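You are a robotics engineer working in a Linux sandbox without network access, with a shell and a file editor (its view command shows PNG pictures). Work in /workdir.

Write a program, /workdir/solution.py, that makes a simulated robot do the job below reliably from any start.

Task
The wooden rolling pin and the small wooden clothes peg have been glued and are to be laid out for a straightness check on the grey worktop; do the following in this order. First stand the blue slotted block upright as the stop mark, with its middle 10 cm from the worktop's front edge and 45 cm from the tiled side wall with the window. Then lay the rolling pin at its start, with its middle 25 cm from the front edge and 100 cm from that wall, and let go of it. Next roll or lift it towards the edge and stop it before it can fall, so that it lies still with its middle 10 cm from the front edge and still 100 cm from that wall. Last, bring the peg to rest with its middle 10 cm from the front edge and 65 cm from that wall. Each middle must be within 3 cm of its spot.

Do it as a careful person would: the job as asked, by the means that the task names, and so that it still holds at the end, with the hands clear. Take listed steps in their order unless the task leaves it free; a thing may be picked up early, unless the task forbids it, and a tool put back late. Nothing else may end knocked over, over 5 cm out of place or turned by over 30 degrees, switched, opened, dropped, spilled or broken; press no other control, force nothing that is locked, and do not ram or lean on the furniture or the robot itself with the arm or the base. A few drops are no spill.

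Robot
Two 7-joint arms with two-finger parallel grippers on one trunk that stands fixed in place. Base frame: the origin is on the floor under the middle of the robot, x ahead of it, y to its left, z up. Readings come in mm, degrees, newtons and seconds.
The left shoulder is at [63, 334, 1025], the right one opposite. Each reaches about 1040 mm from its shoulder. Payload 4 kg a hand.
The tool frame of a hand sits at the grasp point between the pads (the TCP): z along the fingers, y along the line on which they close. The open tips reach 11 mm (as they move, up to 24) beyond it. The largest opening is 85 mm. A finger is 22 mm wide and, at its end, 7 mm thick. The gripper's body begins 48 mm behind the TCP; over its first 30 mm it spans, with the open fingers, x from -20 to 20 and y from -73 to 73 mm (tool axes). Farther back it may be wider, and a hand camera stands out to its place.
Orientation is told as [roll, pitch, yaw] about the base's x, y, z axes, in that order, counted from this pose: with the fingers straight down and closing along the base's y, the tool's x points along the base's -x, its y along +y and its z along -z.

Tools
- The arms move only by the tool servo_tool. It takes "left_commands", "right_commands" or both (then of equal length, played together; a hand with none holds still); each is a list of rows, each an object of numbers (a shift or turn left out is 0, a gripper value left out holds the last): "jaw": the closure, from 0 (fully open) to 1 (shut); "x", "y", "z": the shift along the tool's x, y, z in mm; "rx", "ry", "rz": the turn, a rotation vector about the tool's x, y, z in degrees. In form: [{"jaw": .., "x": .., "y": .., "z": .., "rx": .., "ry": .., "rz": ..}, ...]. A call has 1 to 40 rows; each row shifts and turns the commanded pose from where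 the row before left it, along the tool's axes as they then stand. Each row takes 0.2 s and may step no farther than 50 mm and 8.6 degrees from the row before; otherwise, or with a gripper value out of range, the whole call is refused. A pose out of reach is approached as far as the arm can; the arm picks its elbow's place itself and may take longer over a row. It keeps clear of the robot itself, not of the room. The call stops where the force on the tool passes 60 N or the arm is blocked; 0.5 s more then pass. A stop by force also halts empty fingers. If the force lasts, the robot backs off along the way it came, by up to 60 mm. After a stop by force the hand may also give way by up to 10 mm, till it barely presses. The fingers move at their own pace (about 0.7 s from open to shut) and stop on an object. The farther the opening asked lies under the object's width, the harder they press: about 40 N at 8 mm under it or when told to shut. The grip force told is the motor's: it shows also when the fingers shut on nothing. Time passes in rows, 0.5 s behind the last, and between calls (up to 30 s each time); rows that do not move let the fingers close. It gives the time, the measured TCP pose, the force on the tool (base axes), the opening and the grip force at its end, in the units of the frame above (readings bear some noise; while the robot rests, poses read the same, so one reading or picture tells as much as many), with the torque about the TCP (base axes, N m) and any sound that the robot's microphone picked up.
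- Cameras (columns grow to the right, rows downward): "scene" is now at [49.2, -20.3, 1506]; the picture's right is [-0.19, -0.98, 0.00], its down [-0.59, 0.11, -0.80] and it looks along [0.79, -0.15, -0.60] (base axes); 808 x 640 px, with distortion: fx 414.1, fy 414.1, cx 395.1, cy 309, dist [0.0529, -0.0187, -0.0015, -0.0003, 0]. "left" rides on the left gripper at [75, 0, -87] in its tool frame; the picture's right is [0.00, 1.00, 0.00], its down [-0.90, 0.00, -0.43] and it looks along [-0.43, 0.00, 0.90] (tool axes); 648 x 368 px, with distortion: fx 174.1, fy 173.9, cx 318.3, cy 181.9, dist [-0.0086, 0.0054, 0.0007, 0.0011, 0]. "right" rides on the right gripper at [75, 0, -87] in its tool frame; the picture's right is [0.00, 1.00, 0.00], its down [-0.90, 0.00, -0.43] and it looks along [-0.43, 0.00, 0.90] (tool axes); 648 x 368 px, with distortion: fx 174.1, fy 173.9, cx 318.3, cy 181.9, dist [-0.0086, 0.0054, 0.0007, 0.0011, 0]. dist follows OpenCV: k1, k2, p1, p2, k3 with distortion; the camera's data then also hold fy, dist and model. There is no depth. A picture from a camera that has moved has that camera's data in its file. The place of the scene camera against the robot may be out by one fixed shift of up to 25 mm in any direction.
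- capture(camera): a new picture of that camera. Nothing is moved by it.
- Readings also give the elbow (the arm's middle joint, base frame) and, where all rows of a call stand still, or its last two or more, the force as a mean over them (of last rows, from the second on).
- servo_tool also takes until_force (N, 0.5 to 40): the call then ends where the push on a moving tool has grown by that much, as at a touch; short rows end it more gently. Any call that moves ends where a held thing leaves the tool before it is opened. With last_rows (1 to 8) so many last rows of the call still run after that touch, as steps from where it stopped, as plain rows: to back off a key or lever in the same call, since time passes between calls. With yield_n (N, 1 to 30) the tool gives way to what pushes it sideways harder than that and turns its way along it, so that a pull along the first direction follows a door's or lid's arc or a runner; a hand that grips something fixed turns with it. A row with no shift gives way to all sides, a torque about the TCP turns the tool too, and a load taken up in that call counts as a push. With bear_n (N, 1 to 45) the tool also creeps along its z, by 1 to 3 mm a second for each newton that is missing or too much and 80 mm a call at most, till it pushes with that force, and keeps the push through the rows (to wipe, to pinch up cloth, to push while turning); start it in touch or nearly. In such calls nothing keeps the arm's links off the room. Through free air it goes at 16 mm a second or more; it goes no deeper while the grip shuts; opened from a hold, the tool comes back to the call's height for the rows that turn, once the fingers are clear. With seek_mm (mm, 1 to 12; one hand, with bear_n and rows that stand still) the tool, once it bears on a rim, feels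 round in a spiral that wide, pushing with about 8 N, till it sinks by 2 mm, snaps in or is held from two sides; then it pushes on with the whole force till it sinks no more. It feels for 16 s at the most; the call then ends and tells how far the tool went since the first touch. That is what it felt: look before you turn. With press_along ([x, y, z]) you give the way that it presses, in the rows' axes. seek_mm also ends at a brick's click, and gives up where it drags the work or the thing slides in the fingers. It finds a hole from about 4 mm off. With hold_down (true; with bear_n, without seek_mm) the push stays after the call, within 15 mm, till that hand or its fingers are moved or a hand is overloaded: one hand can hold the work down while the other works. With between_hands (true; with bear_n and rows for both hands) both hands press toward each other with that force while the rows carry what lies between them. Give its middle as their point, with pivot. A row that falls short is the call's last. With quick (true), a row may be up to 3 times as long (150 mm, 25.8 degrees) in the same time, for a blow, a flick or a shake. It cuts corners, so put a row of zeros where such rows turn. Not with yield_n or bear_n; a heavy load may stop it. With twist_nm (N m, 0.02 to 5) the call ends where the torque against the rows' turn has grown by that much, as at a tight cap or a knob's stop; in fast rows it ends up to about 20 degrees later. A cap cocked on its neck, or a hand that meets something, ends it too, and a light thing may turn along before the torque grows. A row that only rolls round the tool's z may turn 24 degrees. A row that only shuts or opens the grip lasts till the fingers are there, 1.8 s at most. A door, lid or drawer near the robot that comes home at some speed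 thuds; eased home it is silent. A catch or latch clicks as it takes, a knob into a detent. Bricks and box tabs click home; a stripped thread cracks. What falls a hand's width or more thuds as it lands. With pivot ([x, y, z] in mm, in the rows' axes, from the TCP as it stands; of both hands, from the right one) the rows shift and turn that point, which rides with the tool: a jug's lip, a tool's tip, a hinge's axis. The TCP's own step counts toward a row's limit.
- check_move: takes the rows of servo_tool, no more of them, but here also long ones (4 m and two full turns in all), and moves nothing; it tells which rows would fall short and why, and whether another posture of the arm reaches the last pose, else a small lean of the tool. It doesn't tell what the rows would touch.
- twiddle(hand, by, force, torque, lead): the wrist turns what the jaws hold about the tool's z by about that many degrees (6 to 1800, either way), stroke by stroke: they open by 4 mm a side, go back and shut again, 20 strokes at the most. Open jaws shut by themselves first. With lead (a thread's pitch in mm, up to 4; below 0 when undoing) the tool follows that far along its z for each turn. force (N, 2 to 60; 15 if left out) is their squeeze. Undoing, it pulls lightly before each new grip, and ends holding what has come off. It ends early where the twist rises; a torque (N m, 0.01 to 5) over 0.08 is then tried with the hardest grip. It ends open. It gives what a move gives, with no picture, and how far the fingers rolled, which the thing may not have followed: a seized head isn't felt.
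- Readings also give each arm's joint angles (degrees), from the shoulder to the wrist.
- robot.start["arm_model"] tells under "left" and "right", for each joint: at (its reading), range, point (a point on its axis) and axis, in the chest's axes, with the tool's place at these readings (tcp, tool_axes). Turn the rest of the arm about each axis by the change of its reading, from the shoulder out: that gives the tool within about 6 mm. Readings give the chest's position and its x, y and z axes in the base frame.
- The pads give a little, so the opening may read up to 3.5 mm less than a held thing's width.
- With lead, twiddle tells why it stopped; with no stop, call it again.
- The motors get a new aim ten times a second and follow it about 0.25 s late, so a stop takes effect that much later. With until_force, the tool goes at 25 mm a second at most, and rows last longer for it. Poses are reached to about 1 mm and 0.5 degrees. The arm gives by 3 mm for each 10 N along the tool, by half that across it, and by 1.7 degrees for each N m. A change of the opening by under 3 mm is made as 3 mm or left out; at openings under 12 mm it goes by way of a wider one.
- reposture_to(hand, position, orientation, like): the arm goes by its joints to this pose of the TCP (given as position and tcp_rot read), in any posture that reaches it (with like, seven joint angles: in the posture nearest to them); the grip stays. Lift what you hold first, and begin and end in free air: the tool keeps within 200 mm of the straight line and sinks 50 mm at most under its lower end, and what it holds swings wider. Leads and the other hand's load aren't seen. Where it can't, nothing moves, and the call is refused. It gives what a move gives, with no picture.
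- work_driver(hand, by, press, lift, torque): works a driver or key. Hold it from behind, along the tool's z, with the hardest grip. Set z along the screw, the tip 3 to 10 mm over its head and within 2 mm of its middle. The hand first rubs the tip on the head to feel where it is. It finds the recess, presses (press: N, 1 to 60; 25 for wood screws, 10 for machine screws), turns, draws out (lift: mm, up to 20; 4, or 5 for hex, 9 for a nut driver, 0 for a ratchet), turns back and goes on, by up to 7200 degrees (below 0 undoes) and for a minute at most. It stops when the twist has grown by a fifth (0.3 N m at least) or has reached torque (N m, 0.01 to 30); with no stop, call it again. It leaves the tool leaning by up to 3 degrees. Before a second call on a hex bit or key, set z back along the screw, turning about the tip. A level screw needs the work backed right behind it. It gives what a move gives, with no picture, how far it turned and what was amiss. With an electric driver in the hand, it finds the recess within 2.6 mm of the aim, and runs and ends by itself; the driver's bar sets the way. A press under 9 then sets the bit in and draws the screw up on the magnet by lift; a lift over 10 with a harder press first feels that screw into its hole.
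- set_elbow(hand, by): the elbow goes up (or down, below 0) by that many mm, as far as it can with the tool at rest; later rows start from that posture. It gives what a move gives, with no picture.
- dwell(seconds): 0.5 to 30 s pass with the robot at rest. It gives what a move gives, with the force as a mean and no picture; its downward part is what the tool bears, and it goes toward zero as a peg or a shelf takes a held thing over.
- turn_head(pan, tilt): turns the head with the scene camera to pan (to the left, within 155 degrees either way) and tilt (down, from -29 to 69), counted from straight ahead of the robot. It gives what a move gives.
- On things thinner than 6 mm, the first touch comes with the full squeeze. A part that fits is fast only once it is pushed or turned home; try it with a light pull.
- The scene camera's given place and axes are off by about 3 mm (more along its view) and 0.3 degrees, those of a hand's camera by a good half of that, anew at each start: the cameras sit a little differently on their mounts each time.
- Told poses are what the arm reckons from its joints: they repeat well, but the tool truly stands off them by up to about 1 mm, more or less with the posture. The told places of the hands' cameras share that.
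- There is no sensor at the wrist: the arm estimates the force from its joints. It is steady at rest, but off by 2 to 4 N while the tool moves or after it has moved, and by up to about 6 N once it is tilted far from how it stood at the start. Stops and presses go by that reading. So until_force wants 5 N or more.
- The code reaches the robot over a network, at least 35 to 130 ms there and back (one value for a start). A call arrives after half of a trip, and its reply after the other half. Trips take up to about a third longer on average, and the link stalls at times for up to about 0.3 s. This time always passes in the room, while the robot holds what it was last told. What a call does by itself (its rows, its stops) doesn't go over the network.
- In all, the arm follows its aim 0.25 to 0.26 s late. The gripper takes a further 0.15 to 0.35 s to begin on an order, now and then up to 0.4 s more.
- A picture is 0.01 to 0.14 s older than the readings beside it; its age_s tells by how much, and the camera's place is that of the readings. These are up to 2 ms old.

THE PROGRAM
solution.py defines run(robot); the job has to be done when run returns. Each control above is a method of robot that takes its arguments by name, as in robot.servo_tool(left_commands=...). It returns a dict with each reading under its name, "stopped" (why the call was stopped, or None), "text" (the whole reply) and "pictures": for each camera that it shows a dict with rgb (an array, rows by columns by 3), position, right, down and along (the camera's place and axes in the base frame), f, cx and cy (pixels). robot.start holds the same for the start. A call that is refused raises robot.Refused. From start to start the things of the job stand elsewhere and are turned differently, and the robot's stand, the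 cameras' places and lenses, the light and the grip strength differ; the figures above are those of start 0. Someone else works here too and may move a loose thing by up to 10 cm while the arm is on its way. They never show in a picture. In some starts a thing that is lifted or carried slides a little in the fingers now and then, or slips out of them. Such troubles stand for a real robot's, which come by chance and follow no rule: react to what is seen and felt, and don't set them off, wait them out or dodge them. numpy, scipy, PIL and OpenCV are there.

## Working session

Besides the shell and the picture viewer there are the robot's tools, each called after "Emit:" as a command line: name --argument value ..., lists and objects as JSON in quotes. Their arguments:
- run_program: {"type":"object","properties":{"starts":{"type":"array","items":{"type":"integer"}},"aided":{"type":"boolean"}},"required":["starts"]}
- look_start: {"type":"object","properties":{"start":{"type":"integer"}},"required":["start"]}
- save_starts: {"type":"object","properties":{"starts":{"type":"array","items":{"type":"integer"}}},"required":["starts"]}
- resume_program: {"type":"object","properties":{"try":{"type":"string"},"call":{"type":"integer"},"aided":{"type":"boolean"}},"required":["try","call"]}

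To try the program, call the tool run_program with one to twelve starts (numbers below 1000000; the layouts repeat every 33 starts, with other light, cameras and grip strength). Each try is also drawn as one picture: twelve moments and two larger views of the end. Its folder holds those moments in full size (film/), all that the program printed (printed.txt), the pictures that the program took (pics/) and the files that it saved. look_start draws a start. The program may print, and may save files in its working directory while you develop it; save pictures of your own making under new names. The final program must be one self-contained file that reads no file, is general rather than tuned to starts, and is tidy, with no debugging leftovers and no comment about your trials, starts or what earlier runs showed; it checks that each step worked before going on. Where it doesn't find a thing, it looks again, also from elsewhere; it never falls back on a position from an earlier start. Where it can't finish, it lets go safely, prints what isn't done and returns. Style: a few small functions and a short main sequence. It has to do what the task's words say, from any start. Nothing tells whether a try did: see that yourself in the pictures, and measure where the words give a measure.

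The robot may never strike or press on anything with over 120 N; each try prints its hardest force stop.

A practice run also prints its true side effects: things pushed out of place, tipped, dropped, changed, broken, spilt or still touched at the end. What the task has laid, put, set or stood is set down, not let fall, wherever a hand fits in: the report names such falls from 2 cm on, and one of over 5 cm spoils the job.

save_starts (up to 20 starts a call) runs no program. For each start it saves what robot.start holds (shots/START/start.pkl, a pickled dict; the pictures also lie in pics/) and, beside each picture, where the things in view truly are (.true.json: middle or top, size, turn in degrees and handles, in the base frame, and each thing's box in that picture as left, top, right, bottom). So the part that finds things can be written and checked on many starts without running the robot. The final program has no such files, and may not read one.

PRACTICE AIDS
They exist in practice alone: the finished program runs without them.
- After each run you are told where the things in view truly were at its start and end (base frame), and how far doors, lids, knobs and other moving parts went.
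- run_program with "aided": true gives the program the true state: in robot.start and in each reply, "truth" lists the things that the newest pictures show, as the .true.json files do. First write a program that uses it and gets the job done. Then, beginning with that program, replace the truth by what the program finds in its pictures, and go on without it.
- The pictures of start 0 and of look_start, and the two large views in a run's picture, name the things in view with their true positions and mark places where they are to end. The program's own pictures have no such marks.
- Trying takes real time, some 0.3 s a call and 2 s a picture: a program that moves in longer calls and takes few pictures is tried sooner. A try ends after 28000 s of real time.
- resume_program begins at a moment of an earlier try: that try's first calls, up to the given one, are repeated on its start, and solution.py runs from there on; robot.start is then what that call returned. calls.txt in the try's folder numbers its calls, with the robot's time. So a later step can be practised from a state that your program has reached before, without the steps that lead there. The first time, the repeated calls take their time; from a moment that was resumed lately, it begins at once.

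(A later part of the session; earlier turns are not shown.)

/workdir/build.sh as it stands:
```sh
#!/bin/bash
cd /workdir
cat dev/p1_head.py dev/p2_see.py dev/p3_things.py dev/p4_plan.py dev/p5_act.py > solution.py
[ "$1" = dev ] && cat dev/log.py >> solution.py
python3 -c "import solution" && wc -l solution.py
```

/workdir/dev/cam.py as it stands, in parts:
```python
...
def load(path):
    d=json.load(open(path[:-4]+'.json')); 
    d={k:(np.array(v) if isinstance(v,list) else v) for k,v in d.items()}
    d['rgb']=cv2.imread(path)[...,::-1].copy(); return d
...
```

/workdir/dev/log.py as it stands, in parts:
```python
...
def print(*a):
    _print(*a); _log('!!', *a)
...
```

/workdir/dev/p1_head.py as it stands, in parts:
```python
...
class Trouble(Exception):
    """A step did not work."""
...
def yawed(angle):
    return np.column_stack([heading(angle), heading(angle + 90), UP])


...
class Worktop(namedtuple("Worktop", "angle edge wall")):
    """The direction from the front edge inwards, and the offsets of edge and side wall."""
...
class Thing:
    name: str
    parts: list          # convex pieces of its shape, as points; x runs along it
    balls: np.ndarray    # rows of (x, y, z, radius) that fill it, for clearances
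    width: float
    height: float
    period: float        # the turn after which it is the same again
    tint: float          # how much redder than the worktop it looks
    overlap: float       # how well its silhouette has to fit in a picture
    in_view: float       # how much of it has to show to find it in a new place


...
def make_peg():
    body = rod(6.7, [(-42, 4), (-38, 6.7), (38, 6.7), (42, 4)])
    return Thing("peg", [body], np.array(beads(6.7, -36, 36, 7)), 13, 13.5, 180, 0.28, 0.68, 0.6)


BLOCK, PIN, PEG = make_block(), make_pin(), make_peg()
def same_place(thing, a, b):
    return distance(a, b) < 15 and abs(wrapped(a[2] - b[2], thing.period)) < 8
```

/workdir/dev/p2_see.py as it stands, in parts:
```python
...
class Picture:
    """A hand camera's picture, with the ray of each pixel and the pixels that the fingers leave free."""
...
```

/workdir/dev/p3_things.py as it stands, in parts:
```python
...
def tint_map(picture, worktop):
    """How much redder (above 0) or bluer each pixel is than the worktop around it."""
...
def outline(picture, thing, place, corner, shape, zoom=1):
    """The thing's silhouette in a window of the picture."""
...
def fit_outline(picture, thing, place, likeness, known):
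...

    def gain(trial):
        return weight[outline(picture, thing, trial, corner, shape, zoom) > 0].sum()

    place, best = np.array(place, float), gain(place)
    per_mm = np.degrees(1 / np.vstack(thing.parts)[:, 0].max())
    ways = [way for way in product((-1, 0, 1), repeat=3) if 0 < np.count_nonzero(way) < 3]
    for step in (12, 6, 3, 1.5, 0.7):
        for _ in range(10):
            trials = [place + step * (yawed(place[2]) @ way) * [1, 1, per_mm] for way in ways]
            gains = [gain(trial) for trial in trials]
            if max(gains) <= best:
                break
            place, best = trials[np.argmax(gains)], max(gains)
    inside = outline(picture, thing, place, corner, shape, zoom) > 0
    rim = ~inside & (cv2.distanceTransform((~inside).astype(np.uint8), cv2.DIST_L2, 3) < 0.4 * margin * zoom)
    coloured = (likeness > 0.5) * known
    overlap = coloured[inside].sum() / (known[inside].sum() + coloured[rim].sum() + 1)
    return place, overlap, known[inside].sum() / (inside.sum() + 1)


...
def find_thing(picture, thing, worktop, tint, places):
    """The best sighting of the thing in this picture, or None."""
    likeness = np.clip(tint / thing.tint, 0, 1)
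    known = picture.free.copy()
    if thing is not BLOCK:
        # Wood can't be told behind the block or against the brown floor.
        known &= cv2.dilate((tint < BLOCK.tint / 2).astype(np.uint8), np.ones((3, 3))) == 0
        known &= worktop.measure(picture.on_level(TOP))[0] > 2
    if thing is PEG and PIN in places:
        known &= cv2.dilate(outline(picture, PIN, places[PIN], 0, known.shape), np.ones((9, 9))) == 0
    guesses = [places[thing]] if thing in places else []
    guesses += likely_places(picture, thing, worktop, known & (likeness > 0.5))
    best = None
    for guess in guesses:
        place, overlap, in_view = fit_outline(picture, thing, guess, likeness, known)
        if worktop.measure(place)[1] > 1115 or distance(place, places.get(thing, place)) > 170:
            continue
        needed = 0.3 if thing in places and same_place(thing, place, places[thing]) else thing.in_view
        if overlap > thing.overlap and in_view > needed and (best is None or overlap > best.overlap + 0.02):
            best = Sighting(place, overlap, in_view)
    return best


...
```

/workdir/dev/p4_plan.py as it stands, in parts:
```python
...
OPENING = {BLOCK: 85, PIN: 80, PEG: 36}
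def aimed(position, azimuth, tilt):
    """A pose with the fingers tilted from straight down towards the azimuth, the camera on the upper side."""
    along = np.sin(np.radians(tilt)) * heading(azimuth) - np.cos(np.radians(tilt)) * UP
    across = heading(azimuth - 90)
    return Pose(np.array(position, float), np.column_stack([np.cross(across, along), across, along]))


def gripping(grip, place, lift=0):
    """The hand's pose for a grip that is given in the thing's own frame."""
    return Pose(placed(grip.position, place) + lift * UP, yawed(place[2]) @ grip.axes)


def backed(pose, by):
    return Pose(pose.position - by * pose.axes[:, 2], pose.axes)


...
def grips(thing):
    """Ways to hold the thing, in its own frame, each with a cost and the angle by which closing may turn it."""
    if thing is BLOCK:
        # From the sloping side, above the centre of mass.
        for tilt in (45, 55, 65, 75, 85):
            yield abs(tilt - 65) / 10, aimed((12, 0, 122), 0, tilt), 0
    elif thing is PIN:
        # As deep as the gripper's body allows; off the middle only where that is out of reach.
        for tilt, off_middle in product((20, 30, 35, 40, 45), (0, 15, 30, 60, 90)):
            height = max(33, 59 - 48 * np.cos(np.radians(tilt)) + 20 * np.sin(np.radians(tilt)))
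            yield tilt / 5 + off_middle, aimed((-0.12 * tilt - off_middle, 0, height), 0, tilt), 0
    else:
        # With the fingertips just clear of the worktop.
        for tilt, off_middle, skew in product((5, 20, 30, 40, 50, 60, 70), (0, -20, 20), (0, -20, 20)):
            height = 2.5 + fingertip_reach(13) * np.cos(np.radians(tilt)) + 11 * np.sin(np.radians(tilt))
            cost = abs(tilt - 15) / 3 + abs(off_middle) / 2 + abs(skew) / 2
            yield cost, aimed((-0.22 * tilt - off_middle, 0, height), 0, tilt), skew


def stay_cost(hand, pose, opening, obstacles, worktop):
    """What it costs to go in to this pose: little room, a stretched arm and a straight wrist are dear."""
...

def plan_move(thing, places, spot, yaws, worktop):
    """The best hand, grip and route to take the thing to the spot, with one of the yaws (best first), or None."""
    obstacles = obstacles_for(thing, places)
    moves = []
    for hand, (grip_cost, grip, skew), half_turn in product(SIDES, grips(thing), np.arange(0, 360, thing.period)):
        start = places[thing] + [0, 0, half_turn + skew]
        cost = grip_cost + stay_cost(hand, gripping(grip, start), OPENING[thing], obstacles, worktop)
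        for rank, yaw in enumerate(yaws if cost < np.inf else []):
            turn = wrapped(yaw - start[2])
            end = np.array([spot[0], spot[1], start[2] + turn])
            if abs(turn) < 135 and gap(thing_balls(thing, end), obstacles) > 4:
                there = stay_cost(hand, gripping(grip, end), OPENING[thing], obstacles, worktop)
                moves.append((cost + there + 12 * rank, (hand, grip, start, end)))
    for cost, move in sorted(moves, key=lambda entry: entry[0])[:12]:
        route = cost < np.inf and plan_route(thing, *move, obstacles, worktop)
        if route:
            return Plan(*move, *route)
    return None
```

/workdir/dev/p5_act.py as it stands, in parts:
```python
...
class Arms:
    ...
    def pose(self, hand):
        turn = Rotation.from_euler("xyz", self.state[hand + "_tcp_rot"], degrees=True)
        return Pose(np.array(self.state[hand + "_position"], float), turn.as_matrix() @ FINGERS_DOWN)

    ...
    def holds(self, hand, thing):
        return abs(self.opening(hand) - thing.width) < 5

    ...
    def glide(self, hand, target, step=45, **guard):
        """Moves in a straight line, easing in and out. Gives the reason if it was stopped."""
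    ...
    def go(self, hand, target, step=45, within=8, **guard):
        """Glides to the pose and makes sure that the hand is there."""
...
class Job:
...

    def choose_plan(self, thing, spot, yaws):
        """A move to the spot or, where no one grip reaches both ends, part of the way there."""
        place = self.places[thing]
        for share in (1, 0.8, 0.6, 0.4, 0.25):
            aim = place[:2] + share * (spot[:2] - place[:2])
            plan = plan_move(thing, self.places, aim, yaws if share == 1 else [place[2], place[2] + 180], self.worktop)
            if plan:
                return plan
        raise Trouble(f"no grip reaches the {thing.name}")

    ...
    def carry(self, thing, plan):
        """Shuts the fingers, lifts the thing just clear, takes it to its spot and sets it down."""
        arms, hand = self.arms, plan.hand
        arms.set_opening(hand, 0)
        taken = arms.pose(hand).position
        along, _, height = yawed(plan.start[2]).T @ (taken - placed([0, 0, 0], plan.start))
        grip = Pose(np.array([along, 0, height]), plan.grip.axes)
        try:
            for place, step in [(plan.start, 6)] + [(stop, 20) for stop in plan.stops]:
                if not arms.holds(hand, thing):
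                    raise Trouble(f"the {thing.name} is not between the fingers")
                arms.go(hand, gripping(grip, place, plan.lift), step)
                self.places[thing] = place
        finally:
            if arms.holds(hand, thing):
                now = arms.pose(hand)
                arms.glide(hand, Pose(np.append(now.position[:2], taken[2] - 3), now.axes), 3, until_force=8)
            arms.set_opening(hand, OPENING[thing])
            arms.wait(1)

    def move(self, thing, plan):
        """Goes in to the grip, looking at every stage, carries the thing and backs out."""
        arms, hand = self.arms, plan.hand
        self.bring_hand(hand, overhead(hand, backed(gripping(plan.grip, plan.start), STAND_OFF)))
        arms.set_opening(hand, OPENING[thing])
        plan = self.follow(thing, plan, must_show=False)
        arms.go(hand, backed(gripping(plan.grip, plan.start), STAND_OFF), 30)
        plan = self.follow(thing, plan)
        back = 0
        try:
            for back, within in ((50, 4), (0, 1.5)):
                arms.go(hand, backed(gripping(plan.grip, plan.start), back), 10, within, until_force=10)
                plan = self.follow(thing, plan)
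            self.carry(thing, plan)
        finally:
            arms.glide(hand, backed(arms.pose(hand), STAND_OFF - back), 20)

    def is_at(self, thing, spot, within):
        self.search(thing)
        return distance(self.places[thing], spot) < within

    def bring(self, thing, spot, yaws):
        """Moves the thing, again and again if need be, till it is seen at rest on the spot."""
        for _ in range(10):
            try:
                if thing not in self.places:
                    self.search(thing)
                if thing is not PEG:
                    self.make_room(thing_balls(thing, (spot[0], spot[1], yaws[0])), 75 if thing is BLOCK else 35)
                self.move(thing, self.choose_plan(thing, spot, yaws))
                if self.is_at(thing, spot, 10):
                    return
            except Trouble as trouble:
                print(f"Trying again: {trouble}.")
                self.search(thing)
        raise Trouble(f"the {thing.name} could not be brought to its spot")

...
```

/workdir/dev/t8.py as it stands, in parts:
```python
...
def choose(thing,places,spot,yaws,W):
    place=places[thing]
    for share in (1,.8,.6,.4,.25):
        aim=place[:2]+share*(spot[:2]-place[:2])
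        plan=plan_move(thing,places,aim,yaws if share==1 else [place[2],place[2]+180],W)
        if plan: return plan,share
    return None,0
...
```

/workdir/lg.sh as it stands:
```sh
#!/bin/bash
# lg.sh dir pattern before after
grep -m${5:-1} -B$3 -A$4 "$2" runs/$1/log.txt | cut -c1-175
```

```bash
cd /workdir && grep -v '^      ' runs/008_start1/log.txt | sed -n 35,56p | cut -c1-175; echo; grep -v '^      ' runs/008_start7/log.txt | grep -A14 'MOVE rolling' | sed -n 31,48p | cut -c1-175; echo; grep -B8 -A25 'left the tool' runs/008_start9/log.txt | grep -v 'peg  \|rolli' | cut -c1-175 | head -24; echo; ./lg.sh 008_start6 'expected' 12 6 | grep -v 'block\|rolli '; ls runs/008_start2/pics | head -30 | tr '\n' ' '
```

```text
32 t=72.0 reposture_to r 0 [940.3 -463.3 1239.9] [0 85 176] F [0.7 2.3 1.0] w 36.0 g 0.1 q [-12 41 -2 62 40 -10 -37]  
33 t=73.3 servo_tool r 1 [939.9 -463.4 1239.7] [2 85 178] F [-0.1 0.4 0.0] w 85.0 g 0.0 q [-11 41 -1 62 39 -11 -37]  
34 capture right
35 t=76.7 servo_tool r 11 [937.5 -465.5 1052.3] [-3 85 175] F [0.3 1.2 2.0] w 85.0 g 0.0 q [-7 54 11 76 22 -37 -26]  
36 capture right
37 t=81.3 servo_tool r 13 [1010.7 -470.0 1046.1] [2 85 -178] F [-0.2 0.7 3.0] w 85.0 g 0.0 q [-10 63 6 53 32 -26 -34]  
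38 capture right
39 t=84.8 servo_tool r 9 [1056.9 -470.2 1042.7] [0 85 179] F [-1.9 3.6 -0.3] w 85.0 g 0.1 q [-11 72 1 34 44 -16 -42]  
40 capture right
41 t=87.3 servo_tool r 1 [1057.1 -469.9 1042.2] [2 85 -179] F [0.9 2.4 0.1] w 68.0 g 39.6 q [-11 72 1 34 43 -16 -42]  
42 t=88.7 servo_tool r 4 [1058.1 -469.3 1043.2] [0 84 179] F [-0.3 2.2 -1.1] w 68.0 g 39.8 q [-11 72 -0 34 46 -13 -44]  
43 t=90.0 servo_tool r 4 [1056.9 -470.0 1042.8] [-3 85 176] F [1.5 1.9 -2.1] w 68.0 g 40.0 q [-11 72 1 34 43 -15 -42]  
44 t=91.8 servo_tool r 4 [1057.9 -469.7 1043.2] [-2 84 177] F [1.2 2.8 -0.4] w 68.0 g 39.4 q [-11 72 -1 34 46 -13 -44] STOP stopped in row 4 (right hand): the arm was blocked;
45 t=93.2 servo_tool r 4 [1057.7 -469.7 1042.8] [-0 85 178] F [-0.7 2.5 3.9] w 68.0 g 39.3 q [-11 72 -0 34 44 -14 -43]  
46 t=94.3 servo_tool r 1 [1057.7 -469.8 1039.6] [-2 84 176] F [2.5 3.2 -1.3] w 85.3 g 0.1 q [-11 72 -1 34 46 -14 -43]  
47 t=95.9 dwell r 0 [1057.7 -469.7 1039.9] [-2 84 177] F [2.4 3.3 -1.3] w 85.3 g 0.0 q [-11 72 -1 34 46 -14 -43]  
48 t=98.6 servo_tool r 11 [938.3 -466.8 1051.8] [-2 84 177] F [0.6 2.0 -0.1] w 85.3 g 0.0 q [-8 53 10 75 23 -36 -26]  
!! Trying again: the right hand is 9 mm short: stopped in row 4 (right hand): the arm was blocked; the commanded pose is now the measured one.
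49 capture right
== MOVE block right tilt 85 grip [12 0 122] [1048 -470 -1] -> [595 -498 30] lift 10 stops 2
50 t=101.7 servo_tool r 8 [938.2 -467.8 1240.5] [-2 84 177] F [0.7 2.9 0.0] w 85.3 g 0.0 q [-19 42 -12 61 54 -9 -45]  
51 t=102.8 reposture_to r 0 [940.5 -467.1 1240.4] [2 85 -179] F [0.4 0.5 0.0] w 85.3 g 0.0 q [-15 42 -3 61 55 -13 -51]  

63 t=125.0 servo_tool r 4 [971.4 -171.7 958.6] [0 44 -180] F [-0.1 -0.9 2.9] w 55.2 g 36.1 q [13 71 2 15 10 50 -16] STOP stopped in row 4 (right hand): the arm was blocked; th
--
== MOVE rolling pin right tilt 45 grip [-20 0 39] [974 -172 -0] -> [746 1 -0] lift 10 stops 2
69 t=134.8 servo_tool r 9 [826.5 -187.8 1239.6] [0 44 -180] F [2.4 0.1 -0.4] w 80.1 g 0.1 q [15 41 2 27 9 69 -14]  
70 t=135.9 reposture_to r 0 [809.5 -188.4 1240.4] [-0 45 180] F [2.1 -0.2 2.3] w 80.1 g 0.1 q [16 36 2 37 10 63 -15]  
71 t=137.4 servo_tool r 1 [809.6 -188.4 1240.6] [-0 45 180] F [2.3 -0.2 2.4] w 80.1 g 0.1 q [16 36 2 36 10 64 -15]  
72 capture right
73 t=141.0 servo_tool r 12 [864.5 -171.4 1042.8] [0 45 180] F [1.3 1.8 2.3] w 80.1 g 0.1 q [16 45 3 56 14 36 -24]  
74 capture right
75 t=145.2 servo_tool r 12 [912.2 -171.5 994.4] [0 45 180] F [0.6 -1.6 1.6] w 80.1 g 0.1 q [15 55 2 45 14 37 -22]  
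76 capture right
77 t=148.8 servo_tool r 10 [955.9 -172.8 959.5] [0 45 180] F [1.5 1.0 1.1] w 80.1 g 0.1 q [13 65 1 28 12 43 -19]  
78 capture right
79 t=151.0 servo_tool r 1 [955.8 -172.4 960.0] [-0 45 180] F [1.0 0.9 3.0] w 55.2 g 35.7 q [13 65 1 29 12 42 -19]  
80 t=152.3 servo_tool r 4 [955.9 -171.9 964.0] [0 44 -180] F [0.6 1.9 -3.5] w 55.2 g 36.1 q [13 66 1 26 12 45 -18]  
81 t=157.9 servo_tool r 25 [724.2 0.6 974.1] [-0 45 180] F [2.5 -0.6 -3.5] w 55.2 g 35.8 q [50 42 25 78 21 26 -53]  
82 t=158.9 servo_tool r 2 [724.1 1.0 969.9] [-0 45 180] F [1.7 0.2 -3.5] w 55.2 g 35.4 q [50 43 24 78 21 26 -53]  
--

79 t=174.6 servo_tool r 10 [648.3 -417.5 949.3] [-0 20 -180] F [-0.5 -1.8 1.5] w 35.5 g 0.0 q [-11 30 -1 88 -5 42 14]  
80 capture right
      block true [592 -551 1013] yaw -90.0 tilt 0
81 t=177.4 servo_tool r 1 [648.4 -417.5 949.8] [0 20 -180] F [-0.7 -1.6 0.1] w 13.1 g 28.0 q [-10 30 -0 87 -4 43 13]  
82 t=178.8 servo_tool r 4 [648.3 -417.8 959.7] [-0 20 180] F [0.4 0.1 1.3] w 13.1 g 28.3 q [-11 30 -0 86 -5 44 13]  
83 t=180.0 servo_tool r 9 [618.0 -383.7 959.1] [-0 20 180] F [0.1 -1.4 0.4] w 0.0 g 22.8 q [-7 26 0 94 -4 40 9] STOP stopped in row 5 (right hand): the held thing left the too
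84 t=181.4 servo_tool r 1 [617.8 -384.1 959.5] [-0 20 180] F [0.5 -1.5 0.1] w 35.8 g 0.0 q [-7 26 0 94 -4 41 9]  
85 t=183.0 dwell r 0 [617.8 -384.1 959.5] [-0 20 180] F [0.6 -1.7 0.0] w 35.8 g 0.2 q [-7 26 0 94 -4 41 9]  
86 t=185.8 servo_tool r 11 [577.3 -383.6 1071.4] [-0 20 180] F [0.0 -1.3 0.7] w 35.8 g 0.0 q [-7 15 0 88 -3 57 9]  
!! Trying again: the right hand is 44 mm short: stopped in row 5 (right hand): the held thing left the tool; the commanded pose is now the measured one.
87 capture right
      block true [592 -551 1013] yaw -90.0 tilt 0 seen [592 -553 4] ov 0.99 iv 0.59 err [-0.3 -1.6]
== MOVE peg right tilt 20 grip [-4 0 29] [643 -406 362] -> [593 -351 360] lift 10 stops 2
88 t=189.4 servo_tool r 7 [576.4 -383.1 1240.3] [-0 20 180] F [0.1 -0.1 1.3] w 35.8 g 0.1 q [-7 16 1 55 -3 89 7]  
89 t=190.5 reposture_to r 0 [597.6 -407.2 1239.7] [0 20 -178] F [0.6 -0.6 0.5] w 35.8 g 0.0 q [-10 20 1 49 -5 91 12]  
90 t=191.3 servo_tool r 1 [597.4 -406.8 1239.8] [0 20 -178] F [0.5 -0.3 0.4] w 35.8 g 0.1 q [-10 20 1 50 -5 91 12]  
91 capture right
      block true [592 -551 1013] yaw -90.0 tilt 0 seen [591 -551 1] ov 0.98 iv 0.70 err [-1.4 -0.2]
92 t=194.7 servo_tool r 11 [597.5 -406.9 1062.6] [-0 20 -178] F [0.0 -0.8 -0.6] w 35.8 g 0.0 q [-10 19 0 84 -5 58 14]  
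93 capture right
      block true [592 -551 1013] yaw -90.0 tilt 0 seen [592 -555 3] ov 0.98 iv 0.54 err [0.3 -3.8]
94 t=199.5 servo_tool r 13 [621.4 -407.6 995.9] [0 20 -178] F [-0.3 -1.2 0.3] w 35.8 g 0.1 q [-10 24 0 89 -6 48 15]  
95 capture right
      block true [592 -551 1013] yaw -90.0 tilt 0

      peg   true [639 -480 927] yaw -90.0 tilt 0 seen [641 -476 180] ov 0.77 iv 1.00 err [1.6 3.6]
78 t=179.5 servo_tool r 13 [619.0 -476.8 996.3] [-0 20 -180] F [0.2 0.7 0.4] w 36.0 g 0.1 q [-18 26 0 85 -8 50 23]  
79 capture right
      peg   true [639 -480 927] yaw -90.0 tilt 0 seen [640 -477 181] ov 0.79 iv 1.00 err [0.9 2.9]
80 t=184.2 servo_tool r 9 [635.7 -477.1 949.2] [0 20 -179] F [0.0 0.5 2.7] w 36.0 g 0.0 q [-17 31 0 87 -8 44 23]  
81 capture right
      peg   true [738 -495 927] yaw -90.0 tilt 0 seen [736 -495 -181] ov 0.82 iv 1.00 err [-2.1 0.4]
82 t=188.3 servo_tool r 11 [595.0 -477.3 1062.6] [0 20 -179] F [1.0 0.3 -0.5] w 36.0 g 0.1 q [-19 20 0 82 -8 59 23]  
!! Trying again: the peg is not where it was expected.
83 capture right
      peg   true [738 -495 927] yaw -90.0 tilt 0 seen [737 -495 -180] ov 0.70 iv 1.00 err [-1.2 -0.4]
== MOVE peg right tilt 30 grip [-27 0 29] [737 -495 -20] -> [645 -398 -0] lift 10 stops 2
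84 t=192.1 servo_tool r 8 [594.7 -477.8 1239.1] [0 20 -179] F [-1.1 -0.5 1.2] w 36.0 g 0.1 q [-18 23 2 46 -7 93 19]  
000_left.json 000_left.png 000_right.json 000_right.png 000_scene.json 000_scene.png 005_right.json 005_right.png 006_left.json 006_left.png 008_right.json 008_right.png 011_right.json 011_right.png 013_right.json 013_right.png 015_right.json 015_right.png 019_right.json 019_right.png 021_right.json 021_right.png 024_right.json 024_right.png 026_right.json 026_right.png 038_right.json 038_right.png 044_right.json 044_right.png 
```

```bash
cd /workdir && cat > dev/data.py <<'EOF'
import sys,glob,json,os; sys.path[:0]=['dev','.']
import numpy as np
from cam import load
def looks(d):
    f=sorted(x for x in glob.glob(d+'/pics/*.png') if not os.path.basename(x).startswith('000_'))
    for l in open(d+'/looks.jsonl'):
        r=json.loads(l); r['png']=f[r['pic']-1] if r['pic']<=len(f) else None; yield r
EOF
cat > dev/t9.py <<'EOF'
import sys; sys.path[:0]=['dev','.']
from data import *
N={'block':'blue slotted block','rolling pin':'rolling pin','peg':'wooden dolly peg'}
for d in sorted(glob.glob(sys.argv[1])):
    o=f'{d[5:]:12s}'
    L=list(looks(d))
    for k,n in N.items():
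        ov=[];er=[];bad=[]
        for r in L:
            if k in r['seen']:
                p,v,iv=r['seen'][k]
                if n in r['truth']:
                    e=np.hypot(*(np.array(p[:2])-r['truth'][n]['centre'][:2]))
                    if e>15: bad.append((r['call'],round(e),round(v,2),round(iv,2)))
                    else: ov.append(v);er.append(e)
                else: bad.append((r['call'],'x',round(v,2)))
        o+=f' | {k[-5:]} n{len(ov)} ov {min(ov):.2f}/{np.median(ov):.2f} e {np.median(er):.1f}/{max(er):.1f} {bad or ""}' if ov else f' | {k} none'
    print(o)
    prev={}
    for r in L:
        for n,t in r['truth'].items():
            k=[a for a in N if N[a]==n][0]
            if k in r['before']:
                e=np.hypot(*(np.array(r['before'][k][:2])-t['centre'][:2]))
                if e>20 and prev.get(n)!=t['centre']: print('      moved',k,'call',r['call'],np.round(r['before'][k]),'->',t['centre'],t['yaw'],'tilt',t.get('tilt'),'seen' if k in r['seen'] else 'NOT SEEN')
            prev[n]=t['centre']
EOF
python3 dev/t9.py 'runs/008_*'
```

```text
008_start1   | block n50 ov 0.97/0.99 e 3.3/6.3  | g pin n3 ov 0.96/0.97 e 1.8/2.3  | peg n5 ov 0.84/0.86 e 1.8/3.0 
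008_start10  | block n15 ov 0.94/0.98 e 1.4/2.6  | g pin n20 ov 0.92/0.96 e 1.8/4.2  | peg n26 ov 0.76/0.86 e 1.7/4.5 
008_start11  | block n12 ov 0.91/0.97 e 2.3/8.4  | g pin n27 ov 0.75/0.97 e 2.9/11.0  | peg n17 ov 0.81/0.87 e 1.4/6.7 
008_start12  | block n14 ov 0.94/0.95 e 2.5/6.7  | g pin n45 ov 0.84/0.96 e 3.8/14.2  | peg n48 ov 0.77/0.83 e 3.5/12.3 
008_start2   | block n15 ov 0.88/0.88 e 1.2/4.0  | g pin n40 ov 0.94/0.95 e 3.9/5.5  | peg n33 ov 0.74/0.86 e 1.7/5.5 
008_start3   | block n11 ov 0.90/0.97 e 2.4/6.8  | g pin n22 ov 0.89/0.96 e 4.2/12.6  | peg n13 ov 0.68/0.86 e 3.0/5.6 
008_start4   | block n16 ov 0.96/0.97 e 2.0/3.5  | g pin n49 ov 0.95/0.97 e 1.4/3.6  | peg n39 ov 0.75/0.91 e 2.4/4.4 
008_start5   | block n13 ov 0.95/0.97 e 3.0/4.3  | g pin n22 ov 0.92/0.95 e 3.2/9.8  | peg n16 ov 0.72/0.83 e 4.3/10.5 
008_start6   | block n15 ov 0.95/0.96 e 3.9/5.3  | g pin n23 ov 0.89/0.95 e 3.0/6.5  | peg n13 ov 0.70/0.77 e 2.9/5.0 
      moved peg call 81 [ 640. -477.  181.] -> [738.0, -495.0, 927.0] -90.0 tilt 0 seen
008_start7   | block n12 ov 0.97/0.97 e 1.9/3.1  | g pin n33 ov 0.93/0.96 e 3.8/11.8  | peg n15 ov 0.73/0.85 e 1.9/5.7 
008_start8   | block n10 ov 0.97/0.98 e 2.6/9.1  | g pin n16 ov 0.95/0.97 e 2.2/9.1  | peg n19 ov 0.82/0.88 e 2.0/8.7 
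008_start9   | block n15 ov 0.94/0.98 e 1.7/3.8  | g pin n24 ov 0.84/0.97 e 2.7/6.7  | peg n21 ov 0.83/0.87 e 0.9/7.2 
```

```bash
cd /workdir && cat > dev/t10.py <<'EOF'
import sys; sys.path[:0]=['dev','.']
from data import *
import cv2
exec(''.join(open(f'dev/{p}.py').read() for p in ('p1_head','p2_see','p3_things')))
rows=[]
for spec in sys.argv[1:]:
    d,c=spec.split(':'); r=[r for r in looks('runs/'+d) if r['call']>=int(c)][0]
    p=Picture(load(r['png']),r['opening']); W=Worktop(*r['worktop']); t=tint_map(p,W)
    im=np.clip(p.rgb*1.6,0,255).astype(np.uint8)[...,::-1].copy()
    m=np.dstack([np.clip(-t/0.6,0,1),np.clip(t/0.55,0,1)*0.8,np.clip(t/0.28,0,1)])*255
    m[~p.free]=m[~p.free]*0.3+40
    m=m.astype(np.uint8)
    for th in (BLOCK,PIN,PEG):
        if th.name in r['seen']:
            o=outline(p,th,r['seen'][th.name][0],0,t.shape)
            cs=cv2.findContours(o,cv2.RETR_EXTERNAL,cv2.CHAIN_APPROX_NONE)[0]; cv2.drawContours(m,cs,-1,(0,255,0),1)
            print(spec,th.name,np.round(r['seen'][th.name][1:],2),'tint pct',np.round(np.percentile(t[(o>0)&p.free],[10,30,50,70,90]),2))
    rows.append(np.hstack([im,m]))
cv2.imwrite('pics/dbg.png',np.vstack(rows))
EOF
python3 dev/t10.py 008_start2:17 008_start6:81 008_start2:40
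```

```text
008_start2:17 block [0.98 1.  ] tint pct [-0.62 -0.56 -0.51 -0.46 -0.4 ]
008_start2:17 peg [0.9 1. ] tint pct [0.18 0.25 0.27 0.29 0.32]
008_start6:81 peg [0.82 1.  ] tint pct [0.18 0.26 0.31 0.35 0.41]
```

View /workdir/pics/dbg.png

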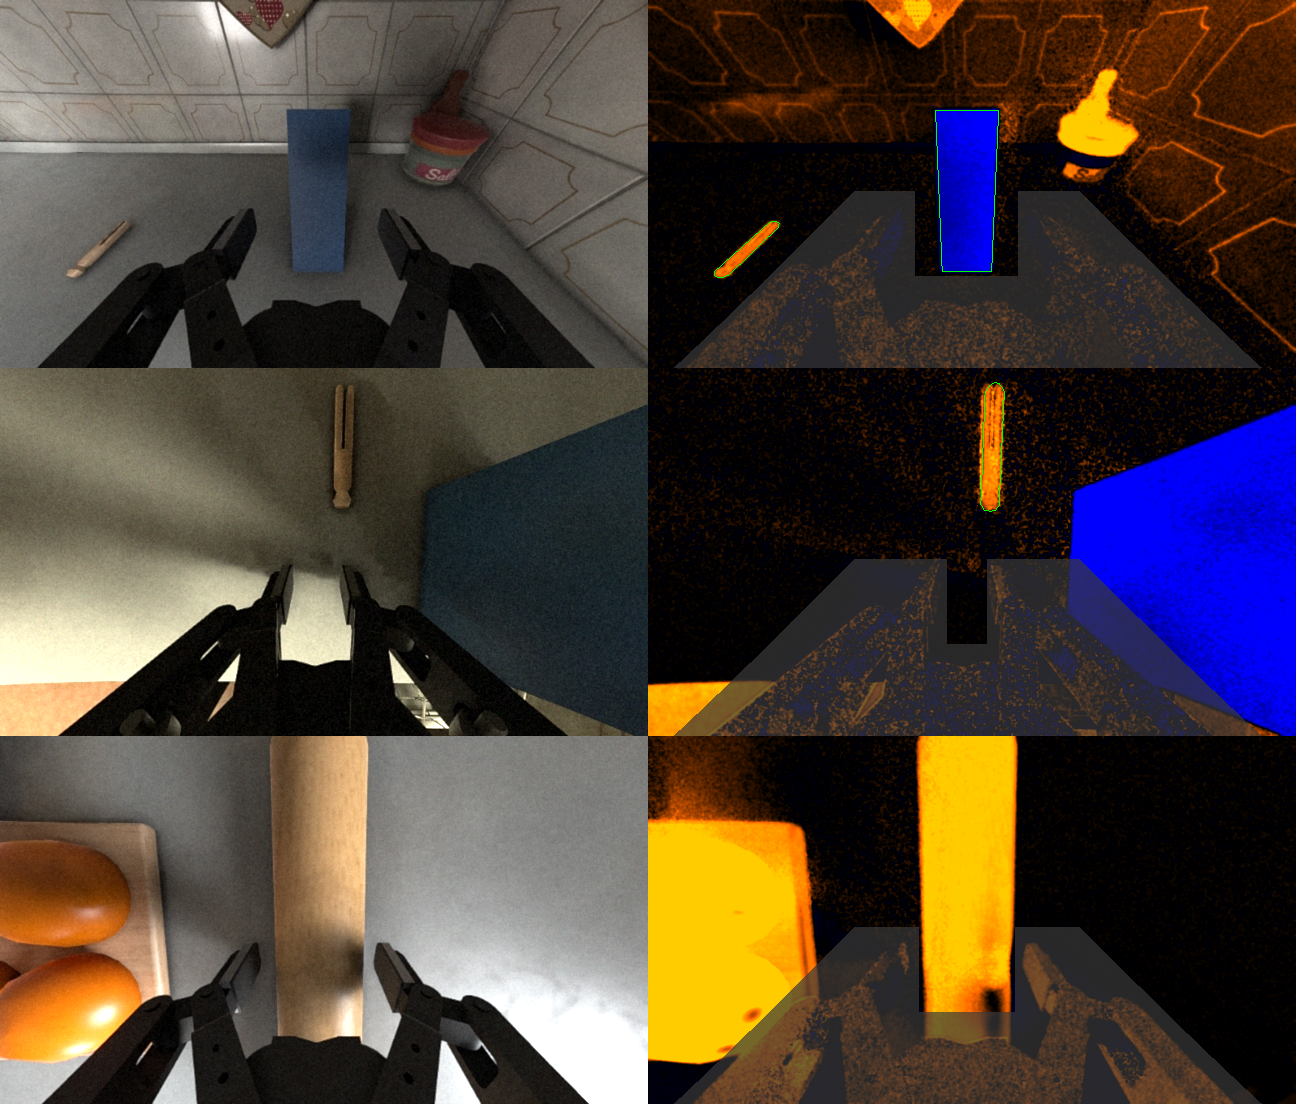

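```bash
cd /workdir && python3 - <<'EOF'
def edit(path, *pairs):
    s=open(path).read()
    for a,b in pairs:
        assert s.count(a)==1,(path,a,s.count(a))
        s=s.replace(a,b)
    open(path,'w').write(s)
edit('dev/p1_head.py',
 ('13, 13.5, 180, 0.28, 0.68, 0.6)','13, 13.5, 180, 0.28, 0.65, 0.6)'),
 ("# how well its silhouette has to fit in a picture","# how well its silhouette has to fit to find it in a new place"),
 ("# how much of it has to show to find it in a new place","# and how much of it has to show"))
edit('dev/p3_things.py',
 ("cv2.DIST_L2, 3) < 0.4 * margin * zoom)","cv2.DIST_L2, 3) < min(0.4 * margin, 14) * zoom)"),
 ('''        needed = 0.3 if thing in places and same_place(thing, place, places[thing]) else thing.in_view
        if overlap > thing.overlap and in_view > needed and (best is None or overlap > best.overlap + 0.02):
''','''        if thing in places and same_place(thing, place, places[thing]):
            convincing = overlap > thing.overlap - 0.1 and in_view > 0.15
        else:
            convincing = overlap > thing.overlap and in_view > thing.in_view
        if convincing and (best is None or overlap > best.overlap + 0.02):
'''))
edit('dev/p4_plan.py',
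 ('''        # From the sloping side, above the centre of mass.
        for tilt in (45, 55, 65, 75, 85):
            yield abs(tilt - 65) / 10, aimed((12, 0, 122), 0, tilt), 0
''','''        # From the sloping side, above the centre of mass; farther forward only where that is out of reach.
        for tilt, forward in product((45, 55, 65, 75, 85), (0, 20, 40)):
            yield abs(tilt - 65) / 10 + forward, aimed((12 - forward, 0, 122 - 1.4 * forward), 0, tilt), 0
'''),
 ("yield tilt / 5 + off_middle, aimed","yield abs(tilt - 35) / 5 + off_middle, aimed"),
 ("def plan_move(thing, places, spot, yaws, worktop):","def plan_move(thing, places, spot, yaws, worktop, tried):"),
 ('''        cost = grip_cost + stay_cost(hand, gripping(grip, start), OPENING[thing], obstacles, worktop)
''','''        cost = grip_cost + stay_cost(hand, gripping(grip, start), OPENING[thing], obstacles, worktop)
        cost += 4 * sum(plan.hand == hand and np.allclose(plan.grip.position, grip.position) for plan in tried)
'''))
edit('dev/p5_act.py',
 ("def choose_plan(self, thing, spot, yaws):","def choose_plan(self, thing, spot, yaws, tried):"),
 ('''            plan = plan_move(thing, self.places, aim, yaws if share == 1 else [place[2], place[2] + 180], self.worktop)
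''','''            aim_yaws = yaws if share == 1 else [place[2], place[2] + 180]
            plan = plan_move(thing, self.places, aim, aim_yaws, self.worktop, tried)
'''),
 ('''            for place, step in [(plan.start, 6)] + [(stop, 20) for stop in plan.stops]:
                if not arms.holds(hand, thing):
                    raise Trouble(f"the {thing.name} is not between the fingers")
                arms.go(hand, gripping(grip, place, plan.lift), step)
                self.places[thing] = place
        finally:
            if arms.holds(hand, thing):
                now = arms.pose(hand)
''','''            if arms.holds(hand, thing):
                arms.glide(hand, gripping(grip, plan.start, plan.lift), 6)
            for place in plan.stops:
                if not arms.holds(hand, thing):
                    raise Trouble(f"the {thing.name} is not between the fingers")
                arms.go(hand, gripping(grip, place, plan.lift), 20)
        finally:
            now = arms.pose(hand)
            self.places[thing] = held_place(grip, now)
            if arms.holds(hand, thing):
'''),
 ("for back, within in ((50, 4), (0, 1.5)):","for back, within in ((80, 4), (40, 4), (0, 1.5)):"),
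 ('''        for _ in range(10):
            try:
''','''        tried = []
        for _ in range(10):
            try:
'''),
 ('''                self.move(thing, self.choose_plan(thing, spot, yaws))
                if self.is_at(thing, spot, 10):''','''                tried.append(self.choose_plan(thing, spot, yaws, tried))
                self.move(thing, tried[-1])
                if self.is_at(thing, spot, 12):'''))
edit('dev/p4_plan.py',
 ('''def backed(pose, by):''','''def held_place(grip, pose):
    """The place of a thing that the hand holds with this grip."""
    forward = (pose.axes @ grip.axes.T)[:, 0]
    yaw = np.degrees(np.arctan2(forward[1], forward[0]))
    return np.append((pose.position - yawed(yaw) @ grip.position)[:2], yaw)


def backed(pose, by):'''))
edit('dev/t8.py',("place[2]+180],W)","place[2]+180],W,[])"))
EOF
python3 dev/t8.py | egrep '^( 1| 4| 7| 9|12|13|14|16|19|23|25|31)'; ./build.sh dev
```

```text
 1 r t85 x12 y0>30 L10 n2 | r t45 x-5 y0>0 L10 n2 | l t35 x-4 y0>-90 L10 n2 | r t5 x-1 y0>0 L10 n2 |  2.2s
 4 l t85 x12 y0>-30 L10 n2 | l t35 x-4 y0>0 L10 n2 | l t35 x-4 y0>-90 L26 n2 | l t70 x-15 y0>0 L10 n2 |  1.8s
 7 r t65 x12 y0>0 L10 n2 | r t45 x-20 y0>0 L10 n2 | l t35 x-4 y0>-90 L10 n2 | r t20 x-4 y0>0 L10 n2 |  2.8s
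 9 r t65 x12 y0>0 L10 n2 | l t45 x-20 y0>0 L10 n2 | l t35 x-4 y0>-90 L10 n2 | r t20 x-4 y0>0 L10 n2 |  3.0s
12 r t75 x12 y0>0 L10 n2 | l t30 x-4 y0>0 L10 n2 | l t30 x-4 y0>-90 L10 n2 | l t50 x-11 y0>0 L10 n2 |  1.8s
13 r t85 x12 y0>0 L10 n2 | l t35 x-4 y0>0 L10 n2 | l t35 x-4 y0>-90 L70 n2 | l t40 x-9 y0>0 L10 n2 |  2.4s
14 r t75 x12 y0>0 L10 n3 | r t45 x-35 y0>0 L10 n2 | l t35 x-4 y0>-90 L10 n2 | r t30 x-7 y0>0 L10 n2 |  2.5s
16 r t85 x12 y0>30 L10 n2 | r t40 x-5 y0>0 L10 n2 | l t35 x-4 y0>-90 L10 n2 | r t5 x-1 y0>0 L10 n2 |  2.6s
19 r t75 x12 y0>0 L10 n2 | r t35 x-4 y0>0 L10 n3 | l t35 x-4 y0>-90 L10 n2 | r t20 x-24 y20>0 L10 n2 |  2.6s
23 r t65 x12 y0>0 L10 n2 | l t35 x-4 y0>0 L10 n2 | l t35 x-4 y0>-90 L10 n2 | r t70 x-15 y0>0 L10 n2 |  2.1s
25 r t65 x12 y0>0 L10 n2 | l t45 x-5 y0>0 L10 n2 | l t35 x-4 y0>-90 L10 n2 | r t30 x-7 y0>0 L10 n2 |  2.8s
31 r t65 x12 y0>0 L10 n2 | r t45 x-5 y0>0 L10 n2 | l t35 x-4 y0>-90 L10 n2 | r t20 x-4 y0>0 L10 n2 |  2.4s
883 solution.py
```

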